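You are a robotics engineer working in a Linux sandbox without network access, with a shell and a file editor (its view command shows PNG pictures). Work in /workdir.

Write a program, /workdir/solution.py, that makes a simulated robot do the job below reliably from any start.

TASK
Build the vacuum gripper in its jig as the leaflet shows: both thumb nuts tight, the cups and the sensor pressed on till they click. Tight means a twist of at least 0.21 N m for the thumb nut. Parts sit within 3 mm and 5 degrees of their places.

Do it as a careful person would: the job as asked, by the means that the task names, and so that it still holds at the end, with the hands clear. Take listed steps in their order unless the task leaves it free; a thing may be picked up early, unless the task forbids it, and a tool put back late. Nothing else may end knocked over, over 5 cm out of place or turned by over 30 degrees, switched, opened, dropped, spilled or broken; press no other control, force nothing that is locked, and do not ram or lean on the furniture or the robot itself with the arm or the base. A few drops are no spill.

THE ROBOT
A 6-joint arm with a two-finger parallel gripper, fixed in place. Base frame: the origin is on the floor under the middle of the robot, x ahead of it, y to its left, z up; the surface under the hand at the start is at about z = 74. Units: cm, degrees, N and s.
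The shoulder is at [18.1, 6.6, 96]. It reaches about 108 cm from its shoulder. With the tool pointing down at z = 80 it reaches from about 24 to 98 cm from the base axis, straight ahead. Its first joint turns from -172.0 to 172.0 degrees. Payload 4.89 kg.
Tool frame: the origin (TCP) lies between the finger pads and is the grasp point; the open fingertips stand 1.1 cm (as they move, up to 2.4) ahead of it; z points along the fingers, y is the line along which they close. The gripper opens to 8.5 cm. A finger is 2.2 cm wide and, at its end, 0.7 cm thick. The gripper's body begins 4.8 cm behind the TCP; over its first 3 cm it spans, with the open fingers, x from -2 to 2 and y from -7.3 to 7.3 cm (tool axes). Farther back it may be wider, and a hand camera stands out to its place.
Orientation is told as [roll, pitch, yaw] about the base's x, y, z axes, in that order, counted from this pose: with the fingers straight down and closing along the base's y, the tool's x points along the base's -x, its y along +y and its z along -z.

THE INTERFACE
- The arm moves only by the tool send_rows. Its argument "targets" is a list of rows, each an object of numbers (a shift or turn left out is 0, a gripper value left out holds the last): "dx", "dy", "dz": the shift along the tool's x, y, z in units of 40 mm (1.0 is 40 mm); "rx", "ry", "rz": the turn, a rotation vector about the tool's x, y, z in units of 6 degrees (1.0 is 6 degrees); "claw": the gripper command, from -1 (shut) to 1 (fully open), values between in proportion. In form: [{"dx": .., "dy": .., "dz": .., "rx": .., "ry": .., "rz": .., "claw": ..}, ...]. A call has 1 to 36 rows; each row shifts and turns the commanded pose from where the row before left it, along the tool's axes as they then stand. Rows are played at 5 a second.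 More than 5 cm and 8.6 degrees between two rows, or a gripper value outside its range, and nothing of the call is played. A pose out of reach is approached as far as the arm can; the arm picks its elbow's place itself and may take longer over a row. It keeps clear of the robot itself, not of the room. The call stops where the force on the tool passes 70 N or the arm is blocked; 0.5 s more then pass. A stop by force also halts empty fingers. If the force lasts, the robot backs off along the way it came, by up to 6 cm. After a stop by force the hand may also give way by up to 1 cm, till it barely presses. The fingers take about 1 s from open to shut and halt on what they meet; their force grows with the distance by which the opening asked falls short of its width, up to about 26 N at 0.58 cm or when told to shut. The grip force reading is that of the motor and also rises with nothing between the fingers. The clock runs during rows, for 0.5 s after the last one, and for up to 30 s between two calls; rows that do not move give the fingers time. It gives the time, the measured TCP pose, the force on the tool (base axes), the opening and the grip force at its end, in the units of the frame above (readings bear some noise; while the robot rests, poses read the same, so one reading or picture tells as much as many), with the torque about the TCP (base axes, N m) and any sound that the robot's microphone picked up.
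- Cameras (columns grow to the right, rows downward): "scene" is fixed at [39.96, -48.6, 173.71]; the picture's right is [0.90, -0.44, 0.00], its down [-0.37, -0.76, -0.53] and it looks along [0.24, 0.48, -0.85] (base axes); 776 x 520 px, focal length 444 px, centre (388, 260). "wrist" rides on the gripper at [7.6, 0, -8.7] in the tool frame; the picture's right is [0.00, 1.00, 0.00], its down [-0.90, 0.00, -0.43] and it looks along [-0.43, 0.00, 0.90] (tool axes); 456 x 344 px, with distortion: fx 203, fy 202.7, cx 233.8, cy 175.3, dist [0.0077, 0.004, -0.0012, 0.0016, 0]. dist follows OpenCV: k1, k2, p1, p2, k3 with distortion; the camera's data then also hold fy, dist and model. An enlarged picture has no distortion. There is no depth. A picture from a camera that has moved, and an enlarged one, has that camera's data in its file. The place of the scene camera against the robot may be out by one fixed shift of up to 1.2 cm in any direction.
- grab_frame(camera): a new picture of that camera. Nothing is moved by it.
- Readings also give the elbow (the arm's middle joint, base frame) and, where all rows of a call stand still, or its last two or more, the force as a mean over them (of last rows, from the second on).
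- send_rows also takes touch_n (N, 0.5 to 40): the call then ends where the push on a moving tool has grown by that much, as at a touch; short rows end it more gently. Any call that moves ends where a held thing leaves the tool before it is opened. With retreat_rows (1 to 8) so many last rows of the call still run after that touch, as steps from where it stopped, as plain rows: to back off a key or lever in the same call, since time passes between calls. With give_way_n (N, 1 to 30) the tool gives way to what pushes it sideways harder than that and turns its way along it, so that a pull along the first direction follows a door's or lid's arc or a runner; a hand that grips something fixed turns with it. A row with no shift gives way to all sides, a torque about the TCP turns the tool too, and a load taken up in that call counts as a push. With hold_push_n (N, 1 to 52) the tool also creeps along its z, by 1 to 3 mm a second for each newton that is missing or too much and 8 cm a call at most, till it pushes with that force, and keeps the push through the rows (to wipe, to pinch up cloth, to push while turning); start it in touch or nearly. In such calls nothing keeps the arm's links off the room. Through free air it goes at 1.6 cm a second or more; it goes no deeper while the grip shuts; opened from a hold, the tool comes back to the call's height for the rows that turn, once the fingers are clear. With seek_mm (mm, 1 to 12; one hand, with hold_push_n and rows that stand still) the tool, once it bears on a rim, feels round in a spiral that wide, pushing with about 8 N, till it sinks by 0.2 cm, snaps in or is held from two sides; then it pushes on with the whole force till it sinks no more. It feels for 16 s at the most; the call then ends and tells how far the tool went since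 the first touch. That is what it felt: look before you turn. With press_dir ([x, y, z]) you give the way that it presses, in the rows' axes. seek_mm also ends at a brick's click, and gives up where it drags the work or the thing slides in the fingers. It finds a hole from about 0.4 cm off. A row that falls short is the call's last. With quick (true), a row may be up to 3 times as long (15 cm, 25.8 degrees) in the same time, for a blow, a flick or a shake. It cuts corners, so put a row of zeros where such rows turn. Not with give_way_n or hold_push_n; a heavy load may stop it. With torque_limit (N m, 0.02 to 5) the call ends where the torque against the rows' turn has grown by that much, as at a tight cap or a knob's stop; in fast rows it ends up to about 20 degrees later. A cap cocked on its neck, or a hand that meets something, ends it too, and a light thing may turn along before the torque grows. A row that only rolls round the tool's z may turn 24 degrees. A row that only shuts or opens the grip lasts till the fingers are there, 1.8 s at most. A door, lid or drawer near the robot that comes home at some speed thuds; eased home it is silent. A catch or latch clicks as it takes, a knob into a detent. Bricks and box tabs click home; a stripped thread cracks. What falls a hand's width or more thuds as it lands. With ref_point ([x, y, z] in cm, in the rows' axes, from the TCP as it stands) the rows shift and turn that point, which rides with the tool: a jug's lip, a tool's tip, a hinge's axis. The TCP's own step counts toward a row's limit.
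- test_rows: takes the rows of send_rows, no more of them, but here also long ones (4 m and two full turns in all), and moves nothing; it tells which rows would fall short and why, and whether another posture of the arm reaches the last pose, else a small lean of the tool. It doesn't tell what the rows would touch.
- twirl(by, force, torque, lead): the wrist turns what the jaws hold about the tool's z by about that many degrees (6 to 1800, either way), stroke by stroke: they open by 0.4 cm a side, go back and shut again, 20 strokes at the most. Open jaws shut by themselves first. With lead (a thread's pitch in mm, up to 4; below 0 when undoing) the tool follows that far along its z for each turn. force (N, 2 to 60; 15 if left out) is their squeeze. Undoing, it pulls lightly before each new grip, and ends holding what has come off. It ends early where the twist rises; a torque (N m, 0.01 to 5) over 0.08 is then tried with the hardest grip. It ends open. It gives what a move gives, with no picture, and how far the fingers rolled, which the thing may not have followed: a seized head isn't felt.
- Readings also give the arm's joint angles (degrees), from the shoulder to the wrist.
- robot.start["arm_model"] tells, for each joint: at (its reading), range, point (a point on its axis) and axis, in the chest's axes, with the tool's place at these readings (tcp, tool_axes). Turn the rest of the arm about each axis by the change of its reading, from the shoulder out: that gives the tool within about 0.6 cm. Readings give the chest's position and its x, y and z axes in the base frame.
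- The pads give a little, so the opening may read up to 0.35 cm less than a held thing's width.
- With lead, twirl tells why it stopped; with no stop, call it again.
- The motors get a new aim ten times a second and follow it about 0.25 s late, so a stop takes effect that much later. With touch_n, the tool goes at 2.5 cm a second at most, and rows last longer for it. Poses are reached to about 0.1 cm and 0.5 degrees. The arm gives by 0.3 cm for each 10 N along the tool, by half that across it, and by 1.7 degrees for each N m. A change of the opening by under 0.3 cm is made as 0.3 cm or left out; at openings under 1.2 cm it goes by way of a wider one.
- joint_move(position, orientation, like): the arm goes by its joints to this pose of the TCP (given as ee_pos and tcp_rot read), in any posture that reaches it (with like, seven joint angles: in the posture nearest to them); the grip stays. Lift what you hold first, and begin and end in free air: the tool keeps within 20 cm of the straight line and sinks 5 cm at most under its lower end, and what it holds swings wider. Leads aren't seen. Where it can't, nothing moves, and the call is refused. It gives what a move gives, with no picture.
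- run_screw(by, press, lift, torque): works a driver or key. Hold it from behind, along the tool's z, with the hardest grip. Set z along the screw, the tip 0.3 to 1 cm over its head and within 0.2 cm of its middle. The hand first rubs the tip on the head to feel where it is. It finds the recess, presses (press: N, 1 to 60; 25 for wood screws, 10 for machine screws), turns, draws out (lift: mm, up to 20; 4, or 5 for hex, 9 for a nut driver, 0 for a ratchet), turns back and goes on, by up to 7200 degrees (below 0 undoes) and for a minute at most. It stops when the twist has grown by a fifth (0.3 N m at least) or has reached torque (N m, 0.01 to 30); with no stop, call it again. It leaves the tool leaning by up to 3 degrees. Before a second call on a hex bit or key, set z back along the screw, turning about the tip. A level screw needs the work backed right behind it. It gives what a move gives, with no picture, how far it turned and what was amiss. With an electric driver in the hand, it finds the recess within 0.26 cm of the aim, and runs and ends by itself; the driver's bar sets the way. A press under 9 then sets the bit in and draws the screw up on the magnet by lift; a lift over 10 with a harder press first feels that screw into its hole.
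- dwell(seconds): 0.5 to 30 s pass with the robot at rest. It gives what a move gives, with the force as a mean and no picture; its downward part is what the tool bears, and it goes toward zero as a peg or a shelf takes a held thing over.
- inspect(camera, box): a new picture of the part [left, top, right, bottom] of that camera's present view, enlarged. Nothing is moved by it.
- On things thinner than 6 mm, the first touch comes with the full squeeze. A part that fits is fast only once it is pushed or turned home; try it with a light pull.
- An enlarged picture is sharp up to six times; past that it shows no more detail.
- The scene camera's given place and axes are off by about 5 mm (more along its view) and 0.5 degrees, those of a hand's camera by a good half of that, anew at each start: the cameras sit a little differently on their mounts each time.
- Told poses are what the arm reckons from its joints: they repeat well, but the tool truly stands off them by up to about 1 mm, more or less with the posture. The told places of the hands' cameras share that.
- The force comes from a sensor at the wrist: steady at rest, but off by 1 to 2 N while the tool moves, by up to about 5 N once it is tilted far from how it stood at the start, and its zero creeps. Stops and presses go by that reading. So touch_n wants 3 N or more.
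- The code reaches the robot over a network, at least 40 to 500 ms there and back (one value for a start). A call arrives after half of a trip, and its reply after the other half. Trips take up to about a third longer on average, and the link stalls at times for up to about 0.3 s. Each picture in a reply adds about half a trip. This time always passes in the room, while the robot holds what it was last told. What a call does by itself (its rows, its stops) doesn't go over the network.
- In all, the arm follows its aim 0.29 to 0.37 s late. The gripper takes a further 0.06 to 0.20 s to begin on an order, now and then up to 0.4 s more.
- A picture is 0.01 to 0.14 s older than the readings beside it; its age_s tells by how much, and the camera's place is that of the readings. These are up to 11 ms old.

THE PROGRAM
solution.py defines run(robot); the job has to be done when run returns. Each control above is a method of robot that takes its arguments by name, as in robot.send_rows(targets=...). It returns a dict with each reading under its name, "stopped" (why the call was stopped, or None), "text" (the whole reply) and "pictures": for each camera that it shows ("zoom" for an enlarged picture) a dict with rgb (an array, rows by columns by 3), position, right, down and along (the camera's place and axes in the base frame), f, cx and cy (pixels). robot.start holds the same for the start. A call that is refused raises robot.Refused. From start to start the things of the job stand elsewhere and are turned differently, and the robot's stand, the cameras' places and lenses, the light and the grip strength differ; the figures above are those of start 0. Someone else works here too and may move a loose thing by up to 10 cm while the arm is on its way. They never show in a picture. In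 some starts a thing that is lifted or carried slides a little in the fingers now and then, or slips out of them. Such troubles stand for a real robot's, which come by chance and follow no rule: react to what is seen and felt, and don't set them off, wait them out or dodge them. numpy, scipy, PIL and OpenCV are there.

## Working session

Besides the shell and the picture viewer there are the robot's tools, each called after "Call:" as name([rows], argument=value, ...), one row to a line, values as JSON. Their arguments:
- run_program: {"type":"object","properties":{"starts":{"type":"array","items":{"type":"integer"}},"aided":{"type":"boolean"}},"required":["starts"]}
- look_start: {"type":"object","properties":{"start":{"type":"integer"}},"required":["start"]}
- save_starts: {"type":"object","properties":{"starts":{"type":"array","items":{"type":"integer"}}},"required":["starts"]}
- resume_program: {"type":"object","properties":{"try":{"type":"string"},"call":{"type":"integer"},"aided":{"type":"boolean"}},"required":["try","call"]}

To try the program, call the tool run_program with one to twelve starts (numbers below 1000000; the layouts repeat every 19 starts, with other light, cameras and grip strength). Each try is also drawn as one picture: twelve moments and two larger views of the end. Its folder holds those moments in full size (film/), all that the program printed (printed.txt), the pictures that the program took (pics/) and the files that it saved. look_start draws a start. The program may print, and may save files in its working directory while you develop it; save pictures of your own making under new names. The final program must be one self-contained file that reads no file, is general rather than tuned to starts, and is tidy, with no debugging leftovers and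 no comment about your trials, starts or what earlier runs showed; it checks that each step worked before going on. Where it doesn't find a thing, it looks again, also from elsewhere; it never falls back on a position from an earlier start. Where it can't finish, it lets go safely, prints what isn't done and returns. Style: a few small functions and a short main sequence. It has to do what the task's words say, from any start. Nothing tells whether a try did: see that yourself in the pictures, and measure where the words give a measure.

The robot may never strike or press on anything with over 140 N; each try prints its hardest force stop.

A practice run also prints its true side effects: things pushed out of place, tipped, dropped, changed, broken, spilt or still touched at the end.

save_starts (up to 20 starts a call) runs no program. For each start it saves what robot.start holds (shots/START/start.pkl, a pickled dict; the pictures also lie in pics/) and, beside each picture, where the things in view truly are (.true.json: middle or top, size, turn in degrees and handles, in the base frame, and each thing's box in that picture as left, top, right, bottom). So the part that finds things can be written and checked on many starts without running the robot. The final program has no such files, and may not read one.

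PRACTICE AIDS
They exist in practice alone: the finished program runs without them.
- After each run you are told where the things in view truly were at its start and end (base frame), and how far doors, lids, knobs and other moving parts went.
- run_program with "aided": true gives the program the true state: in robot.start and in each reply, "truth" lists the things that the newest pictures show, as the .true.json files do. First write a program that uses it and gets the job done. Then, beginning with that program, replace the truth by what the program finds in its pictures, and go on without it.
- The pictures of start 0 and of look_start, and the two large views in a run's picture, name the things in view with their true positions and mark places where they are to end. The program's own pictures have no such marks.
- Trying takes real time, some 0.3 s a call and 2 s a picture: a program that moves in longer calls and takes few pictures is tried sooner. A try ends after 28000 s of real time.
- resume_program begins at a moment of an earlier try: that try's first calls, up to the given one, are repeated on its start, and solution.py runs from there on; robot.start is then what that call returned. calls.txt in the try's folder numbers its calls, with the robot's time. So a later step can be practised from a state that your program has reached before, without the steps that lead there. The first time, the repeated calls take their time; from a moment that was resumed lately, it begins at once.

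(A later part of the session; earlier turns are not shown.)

```bash
cd /workdir && cat dev/p5_table.py
```

```text
# ---------------------------------------------------------------- the table: what is where, and ways through it

Grip = namedtuple('Grip', 'width tips')  # tips: how far above the part's foot the fingertips come
GRIPS = dict(flange=Grip(4.8, 1.2), gasket=Grip(4.8, -.5), manifold=Grip(4.8, .8), ejector=Grip(1.2, 2.05),
             filter=Grip(1.2, 2.05), beam=Grip(3.6, .15), stem=Grip(1.2, 1.5), keeper=Grip(2.8, -.3),
             nut=Grip(2.8, .3), cup=Grip(2.7, .9), sensor=Grip(1.8, 1.2))
Grasp = namedtuple('Grasp', 'score pose width opening final')  # final: the part can be built in with this grip
APPROACH = 3.2
CALIBRATION_VIEWS = (-90, 22, 0), (-60, 30, 15), (0, 24, -20), (90, 24, 20), (90, 32, 0), (90, 21, -10)


def grasp_options(part):
    """Ways to take a part as (cost, the hand's turn, the point between the fingertips, width, final).

    A part that lies or stands on its head is taken aslant, so that it can be turned by a right angle.
    Ways that cost 1 or more only serve to move the part to a better place."""
    (width, tips), slant, size = GRIPS[part.kind], tilt(part.pose), part.shape.size
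    if is_round(part.kind) and 40 < slant < 140:
        toward_top = turn(z=heading(part.pose @ turn(y=-90)))
        for pitch, flip in itertools.product((45, 40, 50, 0, 20, -20, -45), (0, 180)):
            point = apply(part.pose, [0, 0, max(size[2] / 2 + .2, 1.2)]) if pitch > 30 else part.middle
            rotation = toward_top @ turn(y=pitch) @ turn(z=flip) @ DOWN
            yield (0 if pitch > 30 else 1), rotation, point + rotation[:3, 2] * .6, width, False
        for pitch, flip, aside in itertools.product((0, 20, -20, 45, -45), (0, 180), (0, -.8, .8)):
            rotation = toward_top @ turn(z=90) @ turn(y=pitch) @ turn(z=flip) @ DOWN
            yield 1.3 + abs(aside) / 4, rotation, part.middle + apply(rotation, [aside, 0, .6]), size[2], False
        return
    yaws = range(-120, 121, 5) if is_round(part.kind) else heading(righting(part.pose) @ part.pose) + np.array([0, 180])
    pitches = (-45, 45, 0, -20, 20) if slant >= 140 else (0, -12, 12, -20, 20, -28, 28, -35, 35, -40, -45, 45)
    places = (0, -2.5, 2.5, -5, 5) if is_long(part.kind) else (0,) if is_round(part.kind) else (0, -1.5, 1.5)
    lying = inv(righting(part.pose)) if 6 < slant < 140 else np.eye(4)
    for yaw, pitch, lean, along in itertools.product(yaws, pitches, (0, 4, 8), places):
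        point = apply(part.pose, [along, 0, tips])
        rotation = outward(lean, point) @ lying @ turn(z=yaw) @ turn(y=pitch) @ DOWN
        if slant >= 140:
            point = part.middle + rotation[:3, 2] * .5
        elif part.kind == 'nut':  # so low that slanting fingers must reach down beside it with their corners
            point = point + rotation[:3, 0] * rotation[2, 0]
        final = slant < 2.5 and not pitch and not lean
        cost = 0 if final or slant >= 140 and abs(pitch) == 45 else 1 + abs(pitch) / 60
        unevenness = width * abs(rotation[:3, 1] @ lying[:3, 2]) / size[2]
        yield cost + abs(wrap(yaw)) / 900 + abs(along) / 15 + lean / 16 + 2 * unevenness, rotation, point, width, final


def gripped(part, pose):
    """The part in the tool frame once the pads have centred it and laid it flat between them."""
    load = Thing(part.kind, inv(pose) @ part.pose)
    if is_round(part.kind):
        axis = load.pose[:3, 2]
        spin = np.cross(axis, axis * [1, 0, 1])
    else:
        side = load.pose[:3, 1] * np.sign(load.pose[1, 1])
        spin = np.cross(side, [0, 1, 0]) * [side[1] > .97, 0, 1]
    nudge(load, np.r_[0, 0, 0, np.degrees(spin)])
    nudge(load, np.r_[0, -load.middle[1], 0, 0, 0, 0])
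    return load


class Table:
    """The fixtures, the parts that are built in and those that lie loose, and the arm among them."""

    def __init__(self, arm):
        self.arm, self.level, self.jig = arm, 74.0, None
        self.fixtures, self.loose, self.failed_grasps = [], [], []
        self.done, self.stack = 0, np.eye(4)  # how many steps are done, and the pose of what they have built

    def seat(self, step):
        """The pose that the step's part has when it is home."""
        return self.stack @ shift(step.x, 0, step.z)

    @property
    def fixed(self):
        return self.fixtures + [Thing(step.kind, self.seat(step)) for step in STEPS[:self.done]]

    def others(self, skip=None):
        return self.fixed + [part for part in self.loose if part is not skip]

    def room(self, pose, opening, skip=None):
        """The least gap that the hand, its load and the wrist would have, up to 2 cm; skip is a part to be taken."""
        things, load = self.others(skip), self.arm.load
        bodies = [hand_at(pose, opening)] + ([Thing(load.kind, pose @ load.pose)] if load and not skip else [])
        joints = wrist_joints(pose)
        return min(*(clearance(body, things) for body in bodies), joints[:, 2].min() - self.level - 7,
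                   *(thing.nearest(joints, 8.5) - 6.5 for thing in things))

    def is_clear(self, path, opening, growth):
        """Whether a path keeps its distance; near its ends it may be as tight as they are."""
        poses = [pose for a, b in zip(path, path[1:]) for pose in between(a, b, 1.5)]
        gone = np.r_[0, np.cumsum([norm((a - b)[:3, 3]) for a, b in zip(poses, poses[1:])])]
        first, last = self.room(path[0], opening), self.room(path[-1], opening)
        needed = np.minimum(first + (gone - 4).clip(0) * growth, last + (gone[-1] - gone - 4).clip(0) * growth) - .15
        return all(self.room(pose, opening) > min(gap, 1.8) for pose, gap in zip(poses[::-1], needed[::-1]))

    def ways(self, start, goal, lowest):
        """Paths: straight, over a bridge of growing height, and those that first back out along the fingers."""
        if min(start[2, 3], goal[2, 3]) > self.level + 9 or norm((start - goal)[:2, 3]) < 5:
            yield [start, goal]
        for out, back in ((0, 0), (6, 0), (0, 6), (6, 6)):
            a, b = start @ shift(z=-out), goal @ shift(z=-back)
            if (not out or in_reach(a)) and (not back or in_reach(b)):
                for z in np.arange(max(a[2, 3], b[2, 3], self.level + lowest), self.level + 42, 2):
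                    yield [start, a, raised(a, z), raised(b, z), b, goal]

    def travel(self, goal, opening=None, lowest=9):
        """Goes to a pose by the lowest way that is clear."""
        for growth, path in itertools.product((.33, .05), self.ways(self.arm.pose, goal, lowest)):
            if self.is_clear(path, opening or self.arm.opening, growth):
                return self.arm.move(*[b for a, b in zip(path, path[1:]) if not np.allclose(a, b)], opening=opening)
        raise Setback('there is no clear way')

    def back_off(self, height):
        """Raises the hand, straight up or back along its fingers, whichever is clearly freer."""
        arm = self.arm
        goals = raised(arm.pose, arm.pose[2, 3] + height), arm.pose @ shift(z=height / arm.pose[2, 2])
        up, back = (np.mean([min(self.room(pose, arm.opening), .5) for pose in between(arm.pose, goal, .7)]) for goal in goals)
        arm.move(goals[bool(back > up + .05 and in_reach(goals[1]))], step=1.2)

    def carry(self, goal):
        """Brings the load low over the table to the jig's side, and from there up and across to the goal."""
        arm = self.arm
        x, y, _ = apply(inv(self.stack), arm.held.middle)
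        end = inv(self.stack) @ goal @ arm.load.pose
        stops = [end[0, 3]] if abs(y) > 8 else [np.copysign(19, x), end[0, 3]] if abs(x) > 16 else []
        for stop in stops:
            for z in range(2, int(end[2, 3]), 2):
                pose = self.stack @ shift(*(np.array([stop, np.copysign(11, y), z]) - end[:3, 3])) @ end @ inv(arm.load.pose)
                if in_reach(pose) and self.room(pose, arm.opening) > 1.8:
                    self.travel(pose, lowest=0)
                    break
        self.travel(goal, lowest=0)

    def face(self, target, distance, yaw=0, sight=15, pitch=0, opening=None):
        """Brings the wrist camera to about that distance from the target."""
        for back, lean, spin in itertools.product((0, 5, 12, 20), range(0, 45, 4), (yaw, bearing(target))):
            rotation = outward(lean, target) @ turn(z=spin) @ DOWN @ turn(y=pitch)
            eye = target - (distance + back) * (rotation @ turn(y=-sight))[:3, 2]
            pose = shift(*(eye - apply(rotation, self.arm.mount[:3, 3]))) @ rotation
            if in_reach(pose, 80) and self.room(pose, opening or self.arm.opening) > 1.9:
                return self.travel(pose, opening)
        raise Setback('there is no place to look from')

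    # ---- looking

    def locate_jig(self):
        self.arm.move(raised(self.arm.pose, self.level + 36), opening=WIDE)
        for x, y in ((72, 0), (66, -25), (66, 25), (85, 0), (55, 0)):
            self.face(np.array([x, y, self.level]), 48, sight=10)
            view = self.arm.picture()
            self.jig = find_jig(view, self.level)
            if self.jig:
                self.fixtures = [self.jig, Thing('racks', self.jig.pose), Thing('rests', self.jig.pose)]
                self.fixtures.append(find_leaflet([view], self.jig))
                return
        raise Defeat('the jig is not in sight')

    def survey(self, aside=0, distance=38):
        """Looks over the whole table; returns the pictures."""
        views = []
        for ahead, way in ((-16, 1), (13, -1)):
            for left in (-39, -13, 14, 41)[::way]:
                self.face(self.jig.pose[:3, 3] + [ahead + aside / 2, left + aside, 0], distance, sight=8, opening=WIDE)
                views.append(self.arm.picture(.18, 0, .84, .66))
        if not self.done:
            self.fixtures[-1] = find_leaflet(views[4:], self.jig)
        for view in views:
            self.update(view)
        return views

    def calibrate(self, survey):
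        """Finds how the camera sits on the hand and where exactly the jig is, and goes over the survey again with that."""
        arm, nest = self.arm, apply(self.jig.pose, [[x, y, 2] for x in (-8, 8) for y in (-5, 5)])
        for back in (0, 4, 8):
            views = []
            for yaw, distance, pitch in CALIBRATION_VIEWS:
                self.face(nest.mean(0), distance + back, yaw, 20, pitch)
                views.append(arm.look(nest, 2))
            arm.correction = fit_camera(views, self.jig, self.loose, arm.correction)
            if support(views, self.jig, self.loose) > .78 - back / 50:
                break
        else:
            raise Defeat('the jig cannot be measured')
        self.level, self.stack, self.loose = self.jig.pose[2, 3], self.jig.pose, []
        for thing in self.fixtures[1:3]:
            thing.pose = self.jig.pose
        for view in survey:
            view.pose = view.told @ arm.correction
            self.update(view)

    def update(self, view):
        still = [part for part in self.loose if not is_gone(view, part)]
        self.loose = merge(still, detect(view, self.level, self.fixed, {step.kind for step in STEPS[self.done:]}))

    def scan(self, spot, distance=30, yaw=0, pitch=0):
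        """Looks at a place and what is round it."""
        self.face(spot, distance, yaw, 10, pitch, WIDE)
        self.update(self.arm.picture(.15, 0, .87, .72))

    def scan_jig(self):
        """Looks on the jig and under what stands in it, from the front and from the back."""
        for pitch, x in itertools.product((30, -25), (-8, 8)):
            self.scan(apply(self.jig.pose, [x, 0, 2]), 26, 0, pitch)

    def examine(self, part, yaw=0):
        """Looks at a loose part from close by; returns it as it is found there, or None, and the picture."""
        self.face(part.middle, 21 + part.shape.size[0] / 2.5, yaw)
        view = self.arm.look(part.corners, 4)
        part.merit = 0 if is_round(part.kind) else .9 + fit([view], part, [.3, .3, .3, 2, 2, 2], self.others(part))
        if part.merit < 1.6:
            self.loose.remove(part)
        self.update(view)
        for other in self.loose:
            if other.kind == part.kind and norm(other.middle - part.middle) < 2 + part.shape.size[0] / 8:
                return other, view
        self.scan(part.middle, 30, yaw - np.copysign(60, yaw))
        return None, view

    def sight_stack(self, view, count, spread, *hiding):
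        """Fits the pose of the first so many parts, which have some play in the jig."""
        if count:
            stack = Thing('stack', self.stack, stack_shape(count))
            fit([view], stack, [spread, spread, .001, .001, .001, 5 * spread], [self.jig, *hiding], .15 + 1.6 * spread)
            self.stack = stack.pose

    # ---- taking and putting down

    def clear_fingertips(self, pose, width, opening, part):
        """The grasp's pose, raised a little if the fingertips would meet the table or what the part lies on; or None."""
        lift = max(0, self.level + .1 - hand_at(pose, width).wires[:, 2].min())
        while in_reach(shift(z=lift + 2) @ pose) and in_reach(shift(z=lift) @ pose):
            gap = min(self.room(shift(z=lift) @ pose, at, part) for at in (width, opening))
            if gap > .12:
                return shift(z=lift) @ pose
            lift += max(.14 - gap, .1)
            if lift > .7:
                break

    def plan_grasp(self, part, yaw=None, least=-9):
        """The grasp with the most room and the best view for its cost, or None."""
        best, options = None, sorted(grasp_options(part), key=lambda option: option[0])
        for (cost, rotation, point, width, final), (play, penalty) in itertools.product(options, ((1.3, 0), (.7, .35))):
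            if 1.2 - cost - penalty <= least:
                continue
            pose = self.clear_fingertips(shift(*point) @ rotation @ shift(z=-finger_tip(width)), width, width + play, part)
            if pose is None:
                continue
            way = [pose @ shift(z=-back) for back in (0, APPROACH / 2, APPROACH)]
            gap, eye = min(self.room(at, width + play, part) for at in way), apply(way[-1], self.arm.mount[:3, 3])
            cost += .5 * any(thing.nearest(line(eye, part.middle, .4)[:-3], .4) < .4 for thing in self.others(part))
            cost += .7 * sum(norm((pose - old)[:3, 3]) < 1.5 and norm(rotvec(inv(old) @ pose)) < 25 for old in self.failed_grasps)
            cost += 0 if yaw is None else min(abs(lean_and_yaw(pose)[3] - yaw) / 60, .2)
            score = min(gap, 1.2) - cost - penalty
            if gap > .12 and score > least and in_reach(way[-1]) and clearance(hand_at(pose, width + play), [part]) > .1:
                best, least = Grasp(score, pose, width, width + play, final), score
        return best

    def measure(self, views, part):
        """Fits a loose part to pictures from two sides; False if it does not fit them."""
        others = self.others(part)
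        lying, propped = 40 < tilt(part.pose) < 140, part.wires[:, 2].min() > self.level + .15
        roll = 8 if lying or part.kind == 'keeper' else 3 * (propped or tilt(part.pose) % 180 > 1) + .01
        pitch = 8 if is_long(part.kind) else roll
        spread, axes = [.5, .5, .6 if pitch > 1 else .02, roll, pitch, 3], turn(z=heading(part.pose))
        moves = shifts([1, 0, 0], np.linspace(-2.1, 2.1, 8)) if is_long(part.kind) else np.outer((-4, 4), np.eye(6)[5])
        fit_again(views, part, moves, spread, others, .5, axes)
        if not is_gone(views[1], part) and fit_propped(views, part, self.level, others):
            fit_again(views, part, moves, spread, others, .3, axes)
        if part.kind in ('ejector', 'filter') and is_upside_down(views[1], part):
            part.pose = part.pose @ shift(z=part.shape.size[2]) @ turn(x=180)
        hidden = len(views[1].outline(part, others)[0]) < 25
        return hidden or support(views[1:], part, others) > .4 and not is_gone(views[1], part)

    def approach(self, part, yaw=None):
        """Brings the open fingers over a loose part; returns the grasp, which counts as failed till it has held."""
        grasp = self.plan_grasp(part, yaw)
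        if not grasp:
            raise Setback(f'there is no room to take the {part.kind}')
        self.failed_grasps.append(grasp.pose)
        self.travel(grasp.pose @ shift(z=-APPROACH), grasp.opening)
        return grasp

    def take(self, part, view):
        """Grips a loose part that the view shows, and lifts it; True if it can be built in with this grip."""
        arm = self.arm
        self.approach(part)
        if not self.measure([view, arm.look(part.corners, 1)], part):
            self.loose.remove(part)
            raise Setback(f'the {part.kind} is not where it was')
        grasp = self.approach(part, lean_and_yaw(self.failed_grasps.pop())[3])
        arm.move(grasp.pose, step=1, touch_n=6)
        if norm((arm.pose - grasp.pose)[:3, 3]) > .4:
            raise Setback(f'the fingers met something at the {part.kind}')
        if part.shape.size[2] < 1 and -gripped(part, arm.pose).middle[2] + finger_tip(grasp.width) < .35:
            arm.rise(-1, step=.15, touch_n=3)  # a thin part only holds with the fingertips down on what it lies on
        arm.grip(0)
        self.loose.remove(part)
        if abs(arm.opening - grasp.width) > .5:
            arm.grip(grasp.opening)
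            raise Setback(f'the fingers missed the {part.kind}')
        self.failed_grasps.pop()
        arm.load = gripped(part, arm.pose)
        rolls = [[0, 0, 0, roll, 0, 0] for roll in (-30, -15, 15, 30) if tilt(part.pose) > 6 and is_long(part.kind)]
        self.sight_load(arm.look(arm.held.corners, .5), rolls, [.08, .04, .03, .3, .3, .3] * np.array(1 if grasp.final else 4))
        self.back_off(2)
        return grasp.final

    def sight_load(self, view, moves, spread):
        """Fits the load's pose in the fingers; returns how well it fits."""
        held = self.arm.held
        share = fit_again([view], held, moves, spread, self.fixed, .2, self.arm.pose)
        self.arm.load.pose = inv(self.arm.pose) @ held.pose
        return share

    def follow_slide(self, view):
        """Finds the load again if it has slid along the fingers; returns how well it fits."""
        return self.sight_load(view, shifts([0, 0, 1], np.arange(.25, 2.1, .25)), [.05, .03, .12, .2, .6, .2])

    def is_leaning(self, part):
        """Whether it is the keeper with one long edge on the table; the fingers would tip it up."""
        return part.kind == 'keeper' and abs(part.pose[2, 1]) > .2 and part.middle[2] < self.level + 1.9

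    def lay_flat(self, strip):
        """Pushes a leaning strip over with shut fingers."""
        side = strip.pose[:3, 2] * [1, 1, 0] / norm(strip.pose[:2, 2])
        ways = (side, -side) if abs(strip.pose[2, 1]) > .95 else (side,)
        for lean, along, way, yaw in itertools.product((0, 8, 16), (0, -2, 2), ways, (0, 180)):
            point = np.r_[apply(strip.pose, [along, 0, .3])[:2], max(strip.corners[:, 2].max() - 1.3, self.level + .75)]
            pose = shift(*point) @ outward(lean, point) @ turn(z=heading(strip.pose) + yaw) @ DOWN @ shift(z=-finger_tip(0))
            start, end = shift(*-3.4 * way) @ pose, shift(*.5 * way) @ pose
            if all(in_reach(at, 80) and self.room(at, 0, strip) > .15 for at in (start, pose, end)):
                self.travel(shift(z=APPROACH) @ start, .1)
                self.arm.move(start, end, step=.5, touch_n=8)
                return self.arm.rise(APPROACH)
        raise Setback(f'there is no room to lay the {strip.kind} flat')

    def plan_rest(self):
        """Where the hand has to go to put its load on free table, nearer to upright if it can be, and easy to take."""
        held, pose, width = self.arm.held, self.arm.pose, self.arm.opening
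        upright = righting(held.pose)
        over = [turn(*pose[:3, 1] * angle) for angle in (-90, 90)] if tilt(held.pose) > 140 else []
        spots = [self.jig.pose[:3, 3] + [x, y, 0] for x in (-13, -18, -23) for y in range(-40, 41, 4)]
        spots.sort(key=lambda spot: norm(spot - held.middle) + 3 * max(0, norm((spot - SHOULDER)[:2]) - 72))
        for space, swing, spot in itertools.product((2.0, 1.2, .7), (upright, *over, np.eye(4)), spots):
            rotation = shift(*-(swing @ held.pose)[:3, 3]) @ swing @ held.pose
            for spin in (0, 45, -45, 90, -90, 135, -135, 180):
                part = resting(held.kind, turn(z=spin) @ rotation, spot)
                goal = part.pose @ inv(self.arm.load.pose)
                drop = self.level + .05 - hand_at(goal, width).wires[:, 2].min()
                if drop > (.35 if is_round(held.kind) and swing is upright else .7) or tilt(goal @ DOWN) > 56:
                    break
                if (part.corners[:, 0].min() > self.jig.pose[0, 3] - 28 and in_reach(goal, 78)
                        and clearance(part, self.others(), 4) > 1.7 * space and self.room(goal, width + 1.2) > space - .1
                        and (space < 1 or not is_round(held.kind) or self.plan_grasp(part, least=.5))):
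                    return shift(z=max(drop, 0)) @ goal
        raise Setback(f'there is no room to put the {held.kind} down')

    def put_down(self):
        """Leaves the load on free table and draws the hand back."""
        arm, goal = self.arm, self.plan_rest()
        self.travel(shift(z=2) @ goal)
        arm.move(shift(z=-.15) @ goal, step=.3, touch_n=4)
        part = arm.held
        arm.relax()
        arm.release()
        self.loose.append(part)
        part.merit = 1.7
        arm.move(arm.pose @ shift(z=-APPROACH), step=1.5)
```

```bash
cd /workdir && cat dev/p4_arm.py dev/dbg.py; cat dev/story.sh dev/sum.sh dev/mkresume.sh dev/resume.py dev/rl.py
```

```text
# ---------------------------------------------------------------- the arm

SHOULDER = np.array([6, 0, 96])
REACH = 81.2  # from the shoulder to the forearm's end, with the elbow a little bent


class Setback(Exception):
    """Something went wrong; it may be tried again."""


class Defeat(Exception):
    """The job cannot be finished."""


def bearing(point):
    return np.degrees(np.arctan2(point[1], point[0] - SHOULDER[0]))


def outward(angle, point):
    """The turn that leans downward fingers away from the robot."""
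    return turn(z=bearing(point)) @ turn(y=-angle) @ turn(z=-bearing(point))


def lean_and_yaw(pose):
    """The hand's lean as a rotation vector, and its yaw as the last joint can take it."""
    lean = -rotvec(righting(pose @ DOWN))
    ahead = bearing(wrist_joints(pose)[-1])
    return np.r_[lean, ahead + wrap(heading(turn(*-lean) @ pose @ DOWN) - ahead)]


def wrist_joints(pose):
    """The middles of the wrist's three housings, from the hand back to the forearm."""
    last = pose[:3, 3] - 24.2 * pose[:3, 2]
    azimuth = np.radians(bearing(last)) - np.arcsin(13.3 / max(norm((last - SHOULDER)[:2]), 13.3))
    side = np.array([-np.sin(azimuth), np.cos(azimuth), 0])
    link = np.cross(side, pose[:3, 2])
    middle = last + 10 * link / norm(link)
    return np.array([last, middle, middle - 13.3 * side])


def in_reach(pose, limit=REACH):
    forearm_end = wrist_joints(pose)[-1]
    return 18 < norm(forearm_end - SHOULDER) < limit and abs(lean_and_yaw(pose)[3] - bearing(forearm_end)) < 150


def raised(pose, z):
    """The pose at another height, drawn in toward the robot if it has to be."""
    pose = shift(z=z - pose[2, 3]) @ pose
    while norm(wrist_joints(pose)[-1] - SHOULDER) > REACH:
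        pose = shift(*apply(turn(z=bearing(pose[:3, 3])), [-.5, 0, 0])) @ pose
    return pose


def between(start, goal, step):
    """Poses along the straight way, both ends included."""
    a, b = (np.r_[pose[:3, 3], lean_and_yaw(pose)] for pose in (start, goal))
    count = int(max(norm((b - a)[:3]) / step, (norm((b - a)[3:6]) + abs((b - a)[6])) / 8)) + 1
    return [shift(*v[:3]) @ turn(*v[3:6]) @ turn(z=v[6]) @ DOWN for v in np.linspace(a, b, count + 1)]


def row(start, goal):
    change = inv(start) @ goal
    return dict(zip(('dx', 'dy', 'dz', 'rx', 'ry', 'rz'), map(float, np.r_[change[:3, 3] / 4, rotvec(change) / 6])))


def claw(opening):
    return dict(claw=float(np.clip(2 * opening / WIDE - 1, -1, 1)))


class Arm:
    """The robot's controls in terms of poses.

    load is the part in the fingers, posed in the tool frame; span is the opening with which they took it."""

    def __init__(self, robot):
        self.robot, self.load, self.span, self.sounds = robot, None, WIDE, []
        self.read(robot.start)
        exact = self.pose.copy()
        exact[:3, :3] = Rotation.from_matrix(np.transpose(robot.start['arm_model']['tool_axes'])).as_matrix()
        self.lens = robot.start['pictures']['wrist']
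        self.mount, self.correction = inv(exact) @ camera_pose(self.lens), np.eye(4)

    def read(self, reply):
        roll, pitch, yaw = reply['tcp_rot']
        self.pose = shift(*reply['ee_pos']) @ turn(z=yaw) @ turn(y=pitch) @ turn(x=roll) @ DOWN
        self.opening, self.force = reply['width'], np.array(reply['contact_force'])
        self.sounds += [text for text in reply['text'].splitlines() if text.startswith('heard')]
        return reply

    @property
    def held(self):
        """The load as it stands in the room."""
        return Thing(self.load.kind, self.pose @ self.load.pose)

    def play(self, rows, **options):
        """Plays rows; True if they ran to their end. Only rows that feel their way are expected to stop."""
        for first in range(0, len(rows), 36):
            stopped = self.read(self.robot.send_rows(targets=rows[first:first + 36], **options))['stopped']
            lost = self.opening < .3 or 'left the tool' in str(stopped)
            if self.load and (lost or self.opening < self.span - .25):
                kind, self.load, self.span = self.load.kind, None if lost else self.load, self.opening
                raise Setback(f'the {kind} slipped')
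            if stopped and not options:
                raise Setback(f'the arm was stopped: {stopped}')
            if stopped:
                return False
        return True

    def move(self, *poses, step=3.5, opening=None, **options):
        """Moves straight from pose to pose, with a pause at each corner."""
        rows = []
        for start, goal in zip((self.pose, *poses), poses):
            way = between(start, goal, step)
            rows += [{}] * bool(rows) + [row(a, b) for a, b in zip(way, way[1:])]
        if opening:
            rows[0].update(claw(opening))
        return self.play(rows, **options)

    def rise(self, height, step=1.0, **options):
        return self.move(shift(z=height) @ self.pose, step=step, **options)

    def settle(self, goal):
        """Goes to a pose near by as exactly as the arm can."""
        for tolerance in (.04, .05, .06, .08, .1):
            if not self.move(goal, step=.5, touch_n=8):
                raise Setback('something is in the way')
            if norm((self.pose - goal)[:2, 3]) < tolerance and norm(rotvec(inv(goal) @ self.pose)) < 9 * tolerance:
                return

    def relax(self):
        """Takes the push off the tool."""
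        if self.force[2] > 3:
            self.rise(.04 * self.force[2])

    def grip(self, opening):
        self.span = self.read(self.robot.send_rows(targets=[claw(opening)]))['width']

    def release(self):
        self.load = None
        self.grip(self.opening + 1.2)

    def picture(self, left=0, top=0, right=1, bottom=1):
        """A part of the wrist camera's view, given in shares of its width and height."""
        height, width = self.lens['rgb'].shape[:2]
        box = [int(round(edge)) for edge in (left * width, top * height, right * width, bottom * height)]
        picture = self.robot.inspect(camera='wrist', box=box)['pictures']['zoom']
        return View(picture, self.pose @ self.mount, self.correction, hand_at(self.pose, self.opening))

    def look(self, points, margin):
        """An enlarged picture that takes in the points."""
        lens = self.lens
        q = apply(inv(self.pose @ self.mount @ self.correction), points)
        depth, size = q[:, 2:].clip(3), np.array(lens['rgb'].shape[1::-1])
        shares = (q[:, :2] / depth * lens['f'] + [lens['cx'], lens['cy']]) / size
        pad = margin * lens['f'] / depth / size
        low, high = (shares - pad).min(0).clip(0, 1), (shares + pad).max(0).clip(0, 1)
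        span = max((high - low).max(), 1 / 6)
        low = ((low + high - span) / 2).clip(0, 1 - span)
        return self.picture(*low, *(low + span))


# ======== DEV ONLY
import time,os,pickle,traceback,warnings;warnings.simplefilter('ignore')
np.set_printoptions(precision=2,suppress=True,linewidth=200)
LOG=open('log.txt','w');NP=[0];DEPTH=[0];T0=time.time();ARM=[None]
def log(*a): print(' '*DEPTH[0]+' '.join(map(str,a)),file=LOG,flush=True)
def ps(T): return '(%.2f %.2f %.2f|%.1f %.1f %.1f)'%(*T[:3,3],*Rotation.from_matrix(T[:3,:3]).as_euler('xyz',degrees=True))
def sh(x):
    if isinstance(x,Thing): return '%s%s m%.2f'%(x.kind,ps(x.pose),x.merit)
    if isinstance(x,Grasp): return 'G%s o%.1f %s s%.2f'%(ps(x.pose@DOWN),x.opening,x.final,x.score)
    if isinstance(x,Step): return '%s@%s'%(x.kind,x.x)
    if isinstance(x,np.ndarray): return ps(x) if x.shape==(4,4) else str(x) if x.size<7 else ''
    if isinstance(x,(list,tuple)): return ' '.join(sh(y) for y in x)
    if isinstance(x,float): return '%.2f'%x
    return str(x) if isinstance(x,(str,int,bool,np.bool_,type(None))) else ''
def draw(view,things,tag):
    im=cv2.resize(((view.image[:,:,::-1].clip(0,255)/255.)**.8*255).astype(np.uint8),None,fx=1.5,fy=1.5,interpolation=cv2.INTER_CUBIC)
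    for k,(t,o) in enumerate(things):
        U=view.outline(t,o)[1]
        for u in U: cv2.circle(im,tuple(np.round(((u+.5)*1.5-.5)*8).astype(int).tolist()),8,[(0,0,255),(255,0,255),(0,255,255)][k%3],-1,cv2.LINE_AA,3)
        if len(things)>1 and len(U): cv2.putText(im,'%s %.2f'%(t.kind,t.merit),tuple((U.min(0)*1.5).astype(int).tolist()),0,.45,(0,255,255))
    NP[0]+=1;cv2.imwrite('d%03d_%s.jpg'%(NP[0],tag),im);return 'd%03d'%NP[0]
def trace(owner,name,quiet=False):
    f=getattr(owner,name) if owner else globals()[name]
    def g(*a,**k):
        if not quiet: log('>',name,sh(a),'t%.0f r%.0f'%(ARM[0].time,time.time()-T0))
        DEPTH[0]+=1
        try: r=f(*a,**k)
        except Exception as e:
            DEPTH[0]-=1
            if not getattr(e,'seen',0): log('!!',name,repr(e));e.seen=1
            raise
        DEPTH[0]-=1
        if r is not None: log('<',name,sh(r))
        return r
    setattr(owner,name,g) if owner else globals().__setitem__(name,g)
SKIP=('time','ee_pos','tcp_rot','contact_force','wrist_torque','width','gripper_force','joint angles','elbow','chest position','chest axes','mean force')
_read=Arm.read;NC=[-1]
def read(self,o):
    ARM[0]=self;self.time=o['time'];r=_read(self,o);NC[0]+=1
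    ex=[l.replace('the force on the tool changed by as much as was asked','TOUCH').split('; the commanded')[0] for l in o['text'].split('\n') if l and l.split(':')[0] not in SKIP and not l.startswith('joints allow')]
    log('.',NC[0],ps(self.pose@DOWN),'F%s w%.2f t%.1f'%(self.force,self.opening,o['time']),ex or '');return r
Arm.read=read
_pic=Arm.picture
def picture(self,*a): NC[0]+=1;return _pic(self,*a)
Arm.picture=picture
def wrapfit(name):
    f=globals()[name]
    def g(views,thing,*a,**k):
        old=thing.pose;r=f(views,thing,*a,**k)
        import sys
        who=sys._getframe(1).f_code.co_name
        if who not in('identify','<lambda>','find_jig','fit_again'):
            a=a[name=='fit_again':];others=a[1] if len(a)>1 else ();axes=a[3] if len(a)>3 else np.eye(4)
            d=inv(axes)[:3,:3]@(thing.middle-apply(old,thing.shape.middle));q=inv(axes)[:3,:3]@rotvec(thing.pose@inv(old))
            log('fit',who,thing.kind,'%.2f'%r,'d',d,q.round(1),ps(thing.pose),draw(views[-1],[(thing,others)],who+'_'+thing.kind))
        return r
    globals()[name]=g
wrapfit('fit');wrapfit('fit_again')
QUIET=[0]
_upd=Table.update
def update(self,view):
    old=list(self.loose);_upd(self,view);new=[p for p in self.loose if p not in old]
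    log('update',draw(view,[(p,[]) for p in new],'update'),'+',sh(new),'-',sh([p for p in old if p not in self.loose and not any(q.kind==p.kind and norm(q.middle-p.middle)<.6 for q in new)]))
Table.update=update
for n in('survey','calibrate','examine','take','put_down','scan_jig','lay_flat'): trace(Table,n)
for n in('plan_grasp','plan_rest'): trace(Table,n,True)
for n in('do','line_up','lower','press_home','screw_down','seen_at_seat','finish_in_place','press_top','square_up','recover'): trace(None,n)
trace(None,'height',True);trace(None,'shows_paint',True);trace(None,'is_upside_down',True);trace(None,'make_room')
_cal=Table.calibrate
def calibrate(self,s):
    _cal(self,s);log('corr',ps(self.arm.correction),'jig',ps(self.jig.pose),'leaflet',ps(self.fixtures[-1].pose));[log(sh(p)) for p in self.loose]
Table.calibrate=calibrate
_do=do
def do(table,step):
    pickle.dump(dict(call=NC[0],corr=table.arm.correction,mount=table.arm.mount,level=table.level,stack=table.stack,done=table.done,**{k:[(t.kind,t.pose,t.merit) for t in getattr(table,k)] for k in('fixtures','loose')}),open('state%02d.pkl'%table.done,'wb'))
    return _do(table,step)
#!/bin/bash
# dev/story.sh run from to : compact story of takes
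sed -n "$2,$3p" /workdir/runs/$1/log.txt | grep -E "< examine|fit measure|fit sight_load|< take|plan_rest|!!|is_upside_down True|DROPPED|truth|> (survey|scan_jig|make_room|lay_flat|press_top|screw_down)|< finish" | awk '
/truth/{ if (nt++<0) next; sub(/ *truth [a-z]* /,"T "); print substr($0,1,TW); next }
{sub(/^ */,""); gsub(/fit /,""); gsub(/ d \[[^]]*\] \[[^]]*\]/,""); gsub(/Setback/,""); printf "%s; ", $0} /plan_rest|!!|take True/{print ""}' TW=${4:-0} | grep -v '^$' | sed 's/-0\.0/0/g; s/ 0\.0/ 0/g; s/|0\.0/|0/g; s/< examine /E /g; s/measure [a-z]*/M/g; s/sight_load [a-z]*/L/g; s/< plan_rest/R/g; s/< take //g; s/< is_upside_down True/UPS/g' | tr -d '\r'
#!/bin/bash
# dev/sum.sh 012 -> setbacks with context
for d in /workdir/runs/$1_*; do echo "== $(basename $d) $(grep -c 'since the first touch' $d/log.txt) seeks; $(grep '^> do' $d/log.txt | tail -1)"; grep -n -B${2:-1} -E '!!|< is_home False' $d/log.txt | cut -c1-${3:-170} | head -${4:-24}; done
#!/bin/bash
# dev/mkresume.sh run step stop [extra files] -> solution.py that resumes
cd /workdir
python3 -c "
import base64;print('STATE=%r;STEP,STOP=$2,$3'%base64.b64encode(open('runs/$1/state%02d.pkl'%$2,'rb').read()))" > tmp/cfg2.py
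shift 3; dev/build.sh "$@" tmp/cfg2.py dev/resume.py

# ======== DEV ONLY: resume at a step of an earlier run (needs FROM, STEP, STOP)
def run(robot):
    import base64;st=pickle.loads(base64.b64decode(STATE))
    arm=Arm.__new__(Arm);arm.robot,arm.load,arm.sounds,arm.span=robot,None,[],8.5;arm.read(robot.dwell(seconds=.5))
    arm.lens=robot.grab_frame(camera='wrist')['pictures']['wrist'];arm.mount,arm.correction=st['mount'],st['corr']
    table=Table(arm);table.level,table.stack,table.done=st['level'],st['stack'],st['done']
    for k in('fixtures','loose'):
        for kind,pose,merit in st[k]: t=Thing(kind,pose);t.merit=merit;getattr(table,k).append(t)
    table.jig=table.fixtures[0]
    try:
        recover(table)
        if finish_in_place(table,STEPS[STEP]): table.done+=1
        for step in STEPS[table.done:STOP]: do(table,step);table.done+=1
        print('ok')
    except (Setback,Defeat) as e: print('Stopped',e)
    withdraw(table)
"""offline access to a run: Run(dir).view(call) etc."""
import re,json,sys,os,pickle,glob,numpy as np
exec(''.join(open(f).read() for f in sorted(glob.glob('/workdir/dev/p[1-9]_*.py'))))
np.set_printoptions(precision=2,suppress=True,linewidth=200)
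def ps(T): return '(%.2f %.2f %.2f|%.1f %.1f %.1f)'%(*T[:3,3],*Rotation.from_matrix(T[:3,:3]).as_euler('xyz',degrees=True))
import warnings;warnings.simplefilter('ignore')
class Run:
    def __init__(s,name):
        s.d=d='/workdir/runs/%s/'%name;s.R={};s.W={};s.lines=open(d+'log.txt').read().split('\n');s.D={};last=0
        for l in s.lines:
            m=re.match(r'\s*\. (\d+) \((\S+) (\S+) (\S+)\|(\S+) (\S+) (\S+)\).* w([\d.]+) t',l)
            if m:
                v=list(map(float,m.groups()[1:]));last=int(m[1]);s.R[last]=shift(*v[:3])@turn(z=v[5])@turn(y=v[4])@turn(x=v[3])@DOWN;s.W[last]=v[6]
            for k in re.findall(r' d(\d\d\d)\b',l): s.D[int(k)]=last+1
        s.P=dict(zip([int(l.split()[0]) for l in open(d+'calls.txt') if 'inspect' in l],sorted(glob.glob(d+'pics/*_zoom.json'),key=lambda f:int(os.path.basename(f).split('_')[0]))))
        s.st=s.state(0);s.mount,s.corr,s.level=s.st['mount'],s.st['corr'],s.st['level']
    def state(s,k):
        st=pickle.load(open(s.d+'state%02d.pkl'%k,'rb'))
        for n in('fixtures','built','loose'):
            L=[]
            for kind,pose,merit in st.get(n,()): t=Thing(kind,pose);t.merit=merit;L.append(t)
            st[n]=L
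        return st
    def pic(s,n):
        j=json.load(open(s.P[n]));j['rgb']=cv2.imread(s.P[n][:-4]+'png')[:,:,::-1];return j
    def view(s,n,reading=True,corr=None):
        k=max(k for k in s.R if k<n);j=s.pic(n)
        return View(j,s.R[k]@s.mount if reading else camera_pose(j),s.corr if corr is None else corr,hand_at(s.R[k],s.W[k]))
def draw(view,things,scale=1.5):
    im=cv2.resize(((view.image[:,:,::-1].clip(0,255)/255.)**.8*255).astype(np.uint8),None,fx=scale,fy=scale,interpolation=cv2.INTER_CUBIC)
    for k,(t,o) in enumerate(things):
        U=view.outline(t,o)[1]
        for u in U: cv2.circle(im,tuple(np.round(((u+.5)*scale-.5)*8).astype(int).tolist()),8,[(0,0,255),(255,0,255),(0,255,255)][k%3],-1,cv2.LINE_AA,3)
    return im
```

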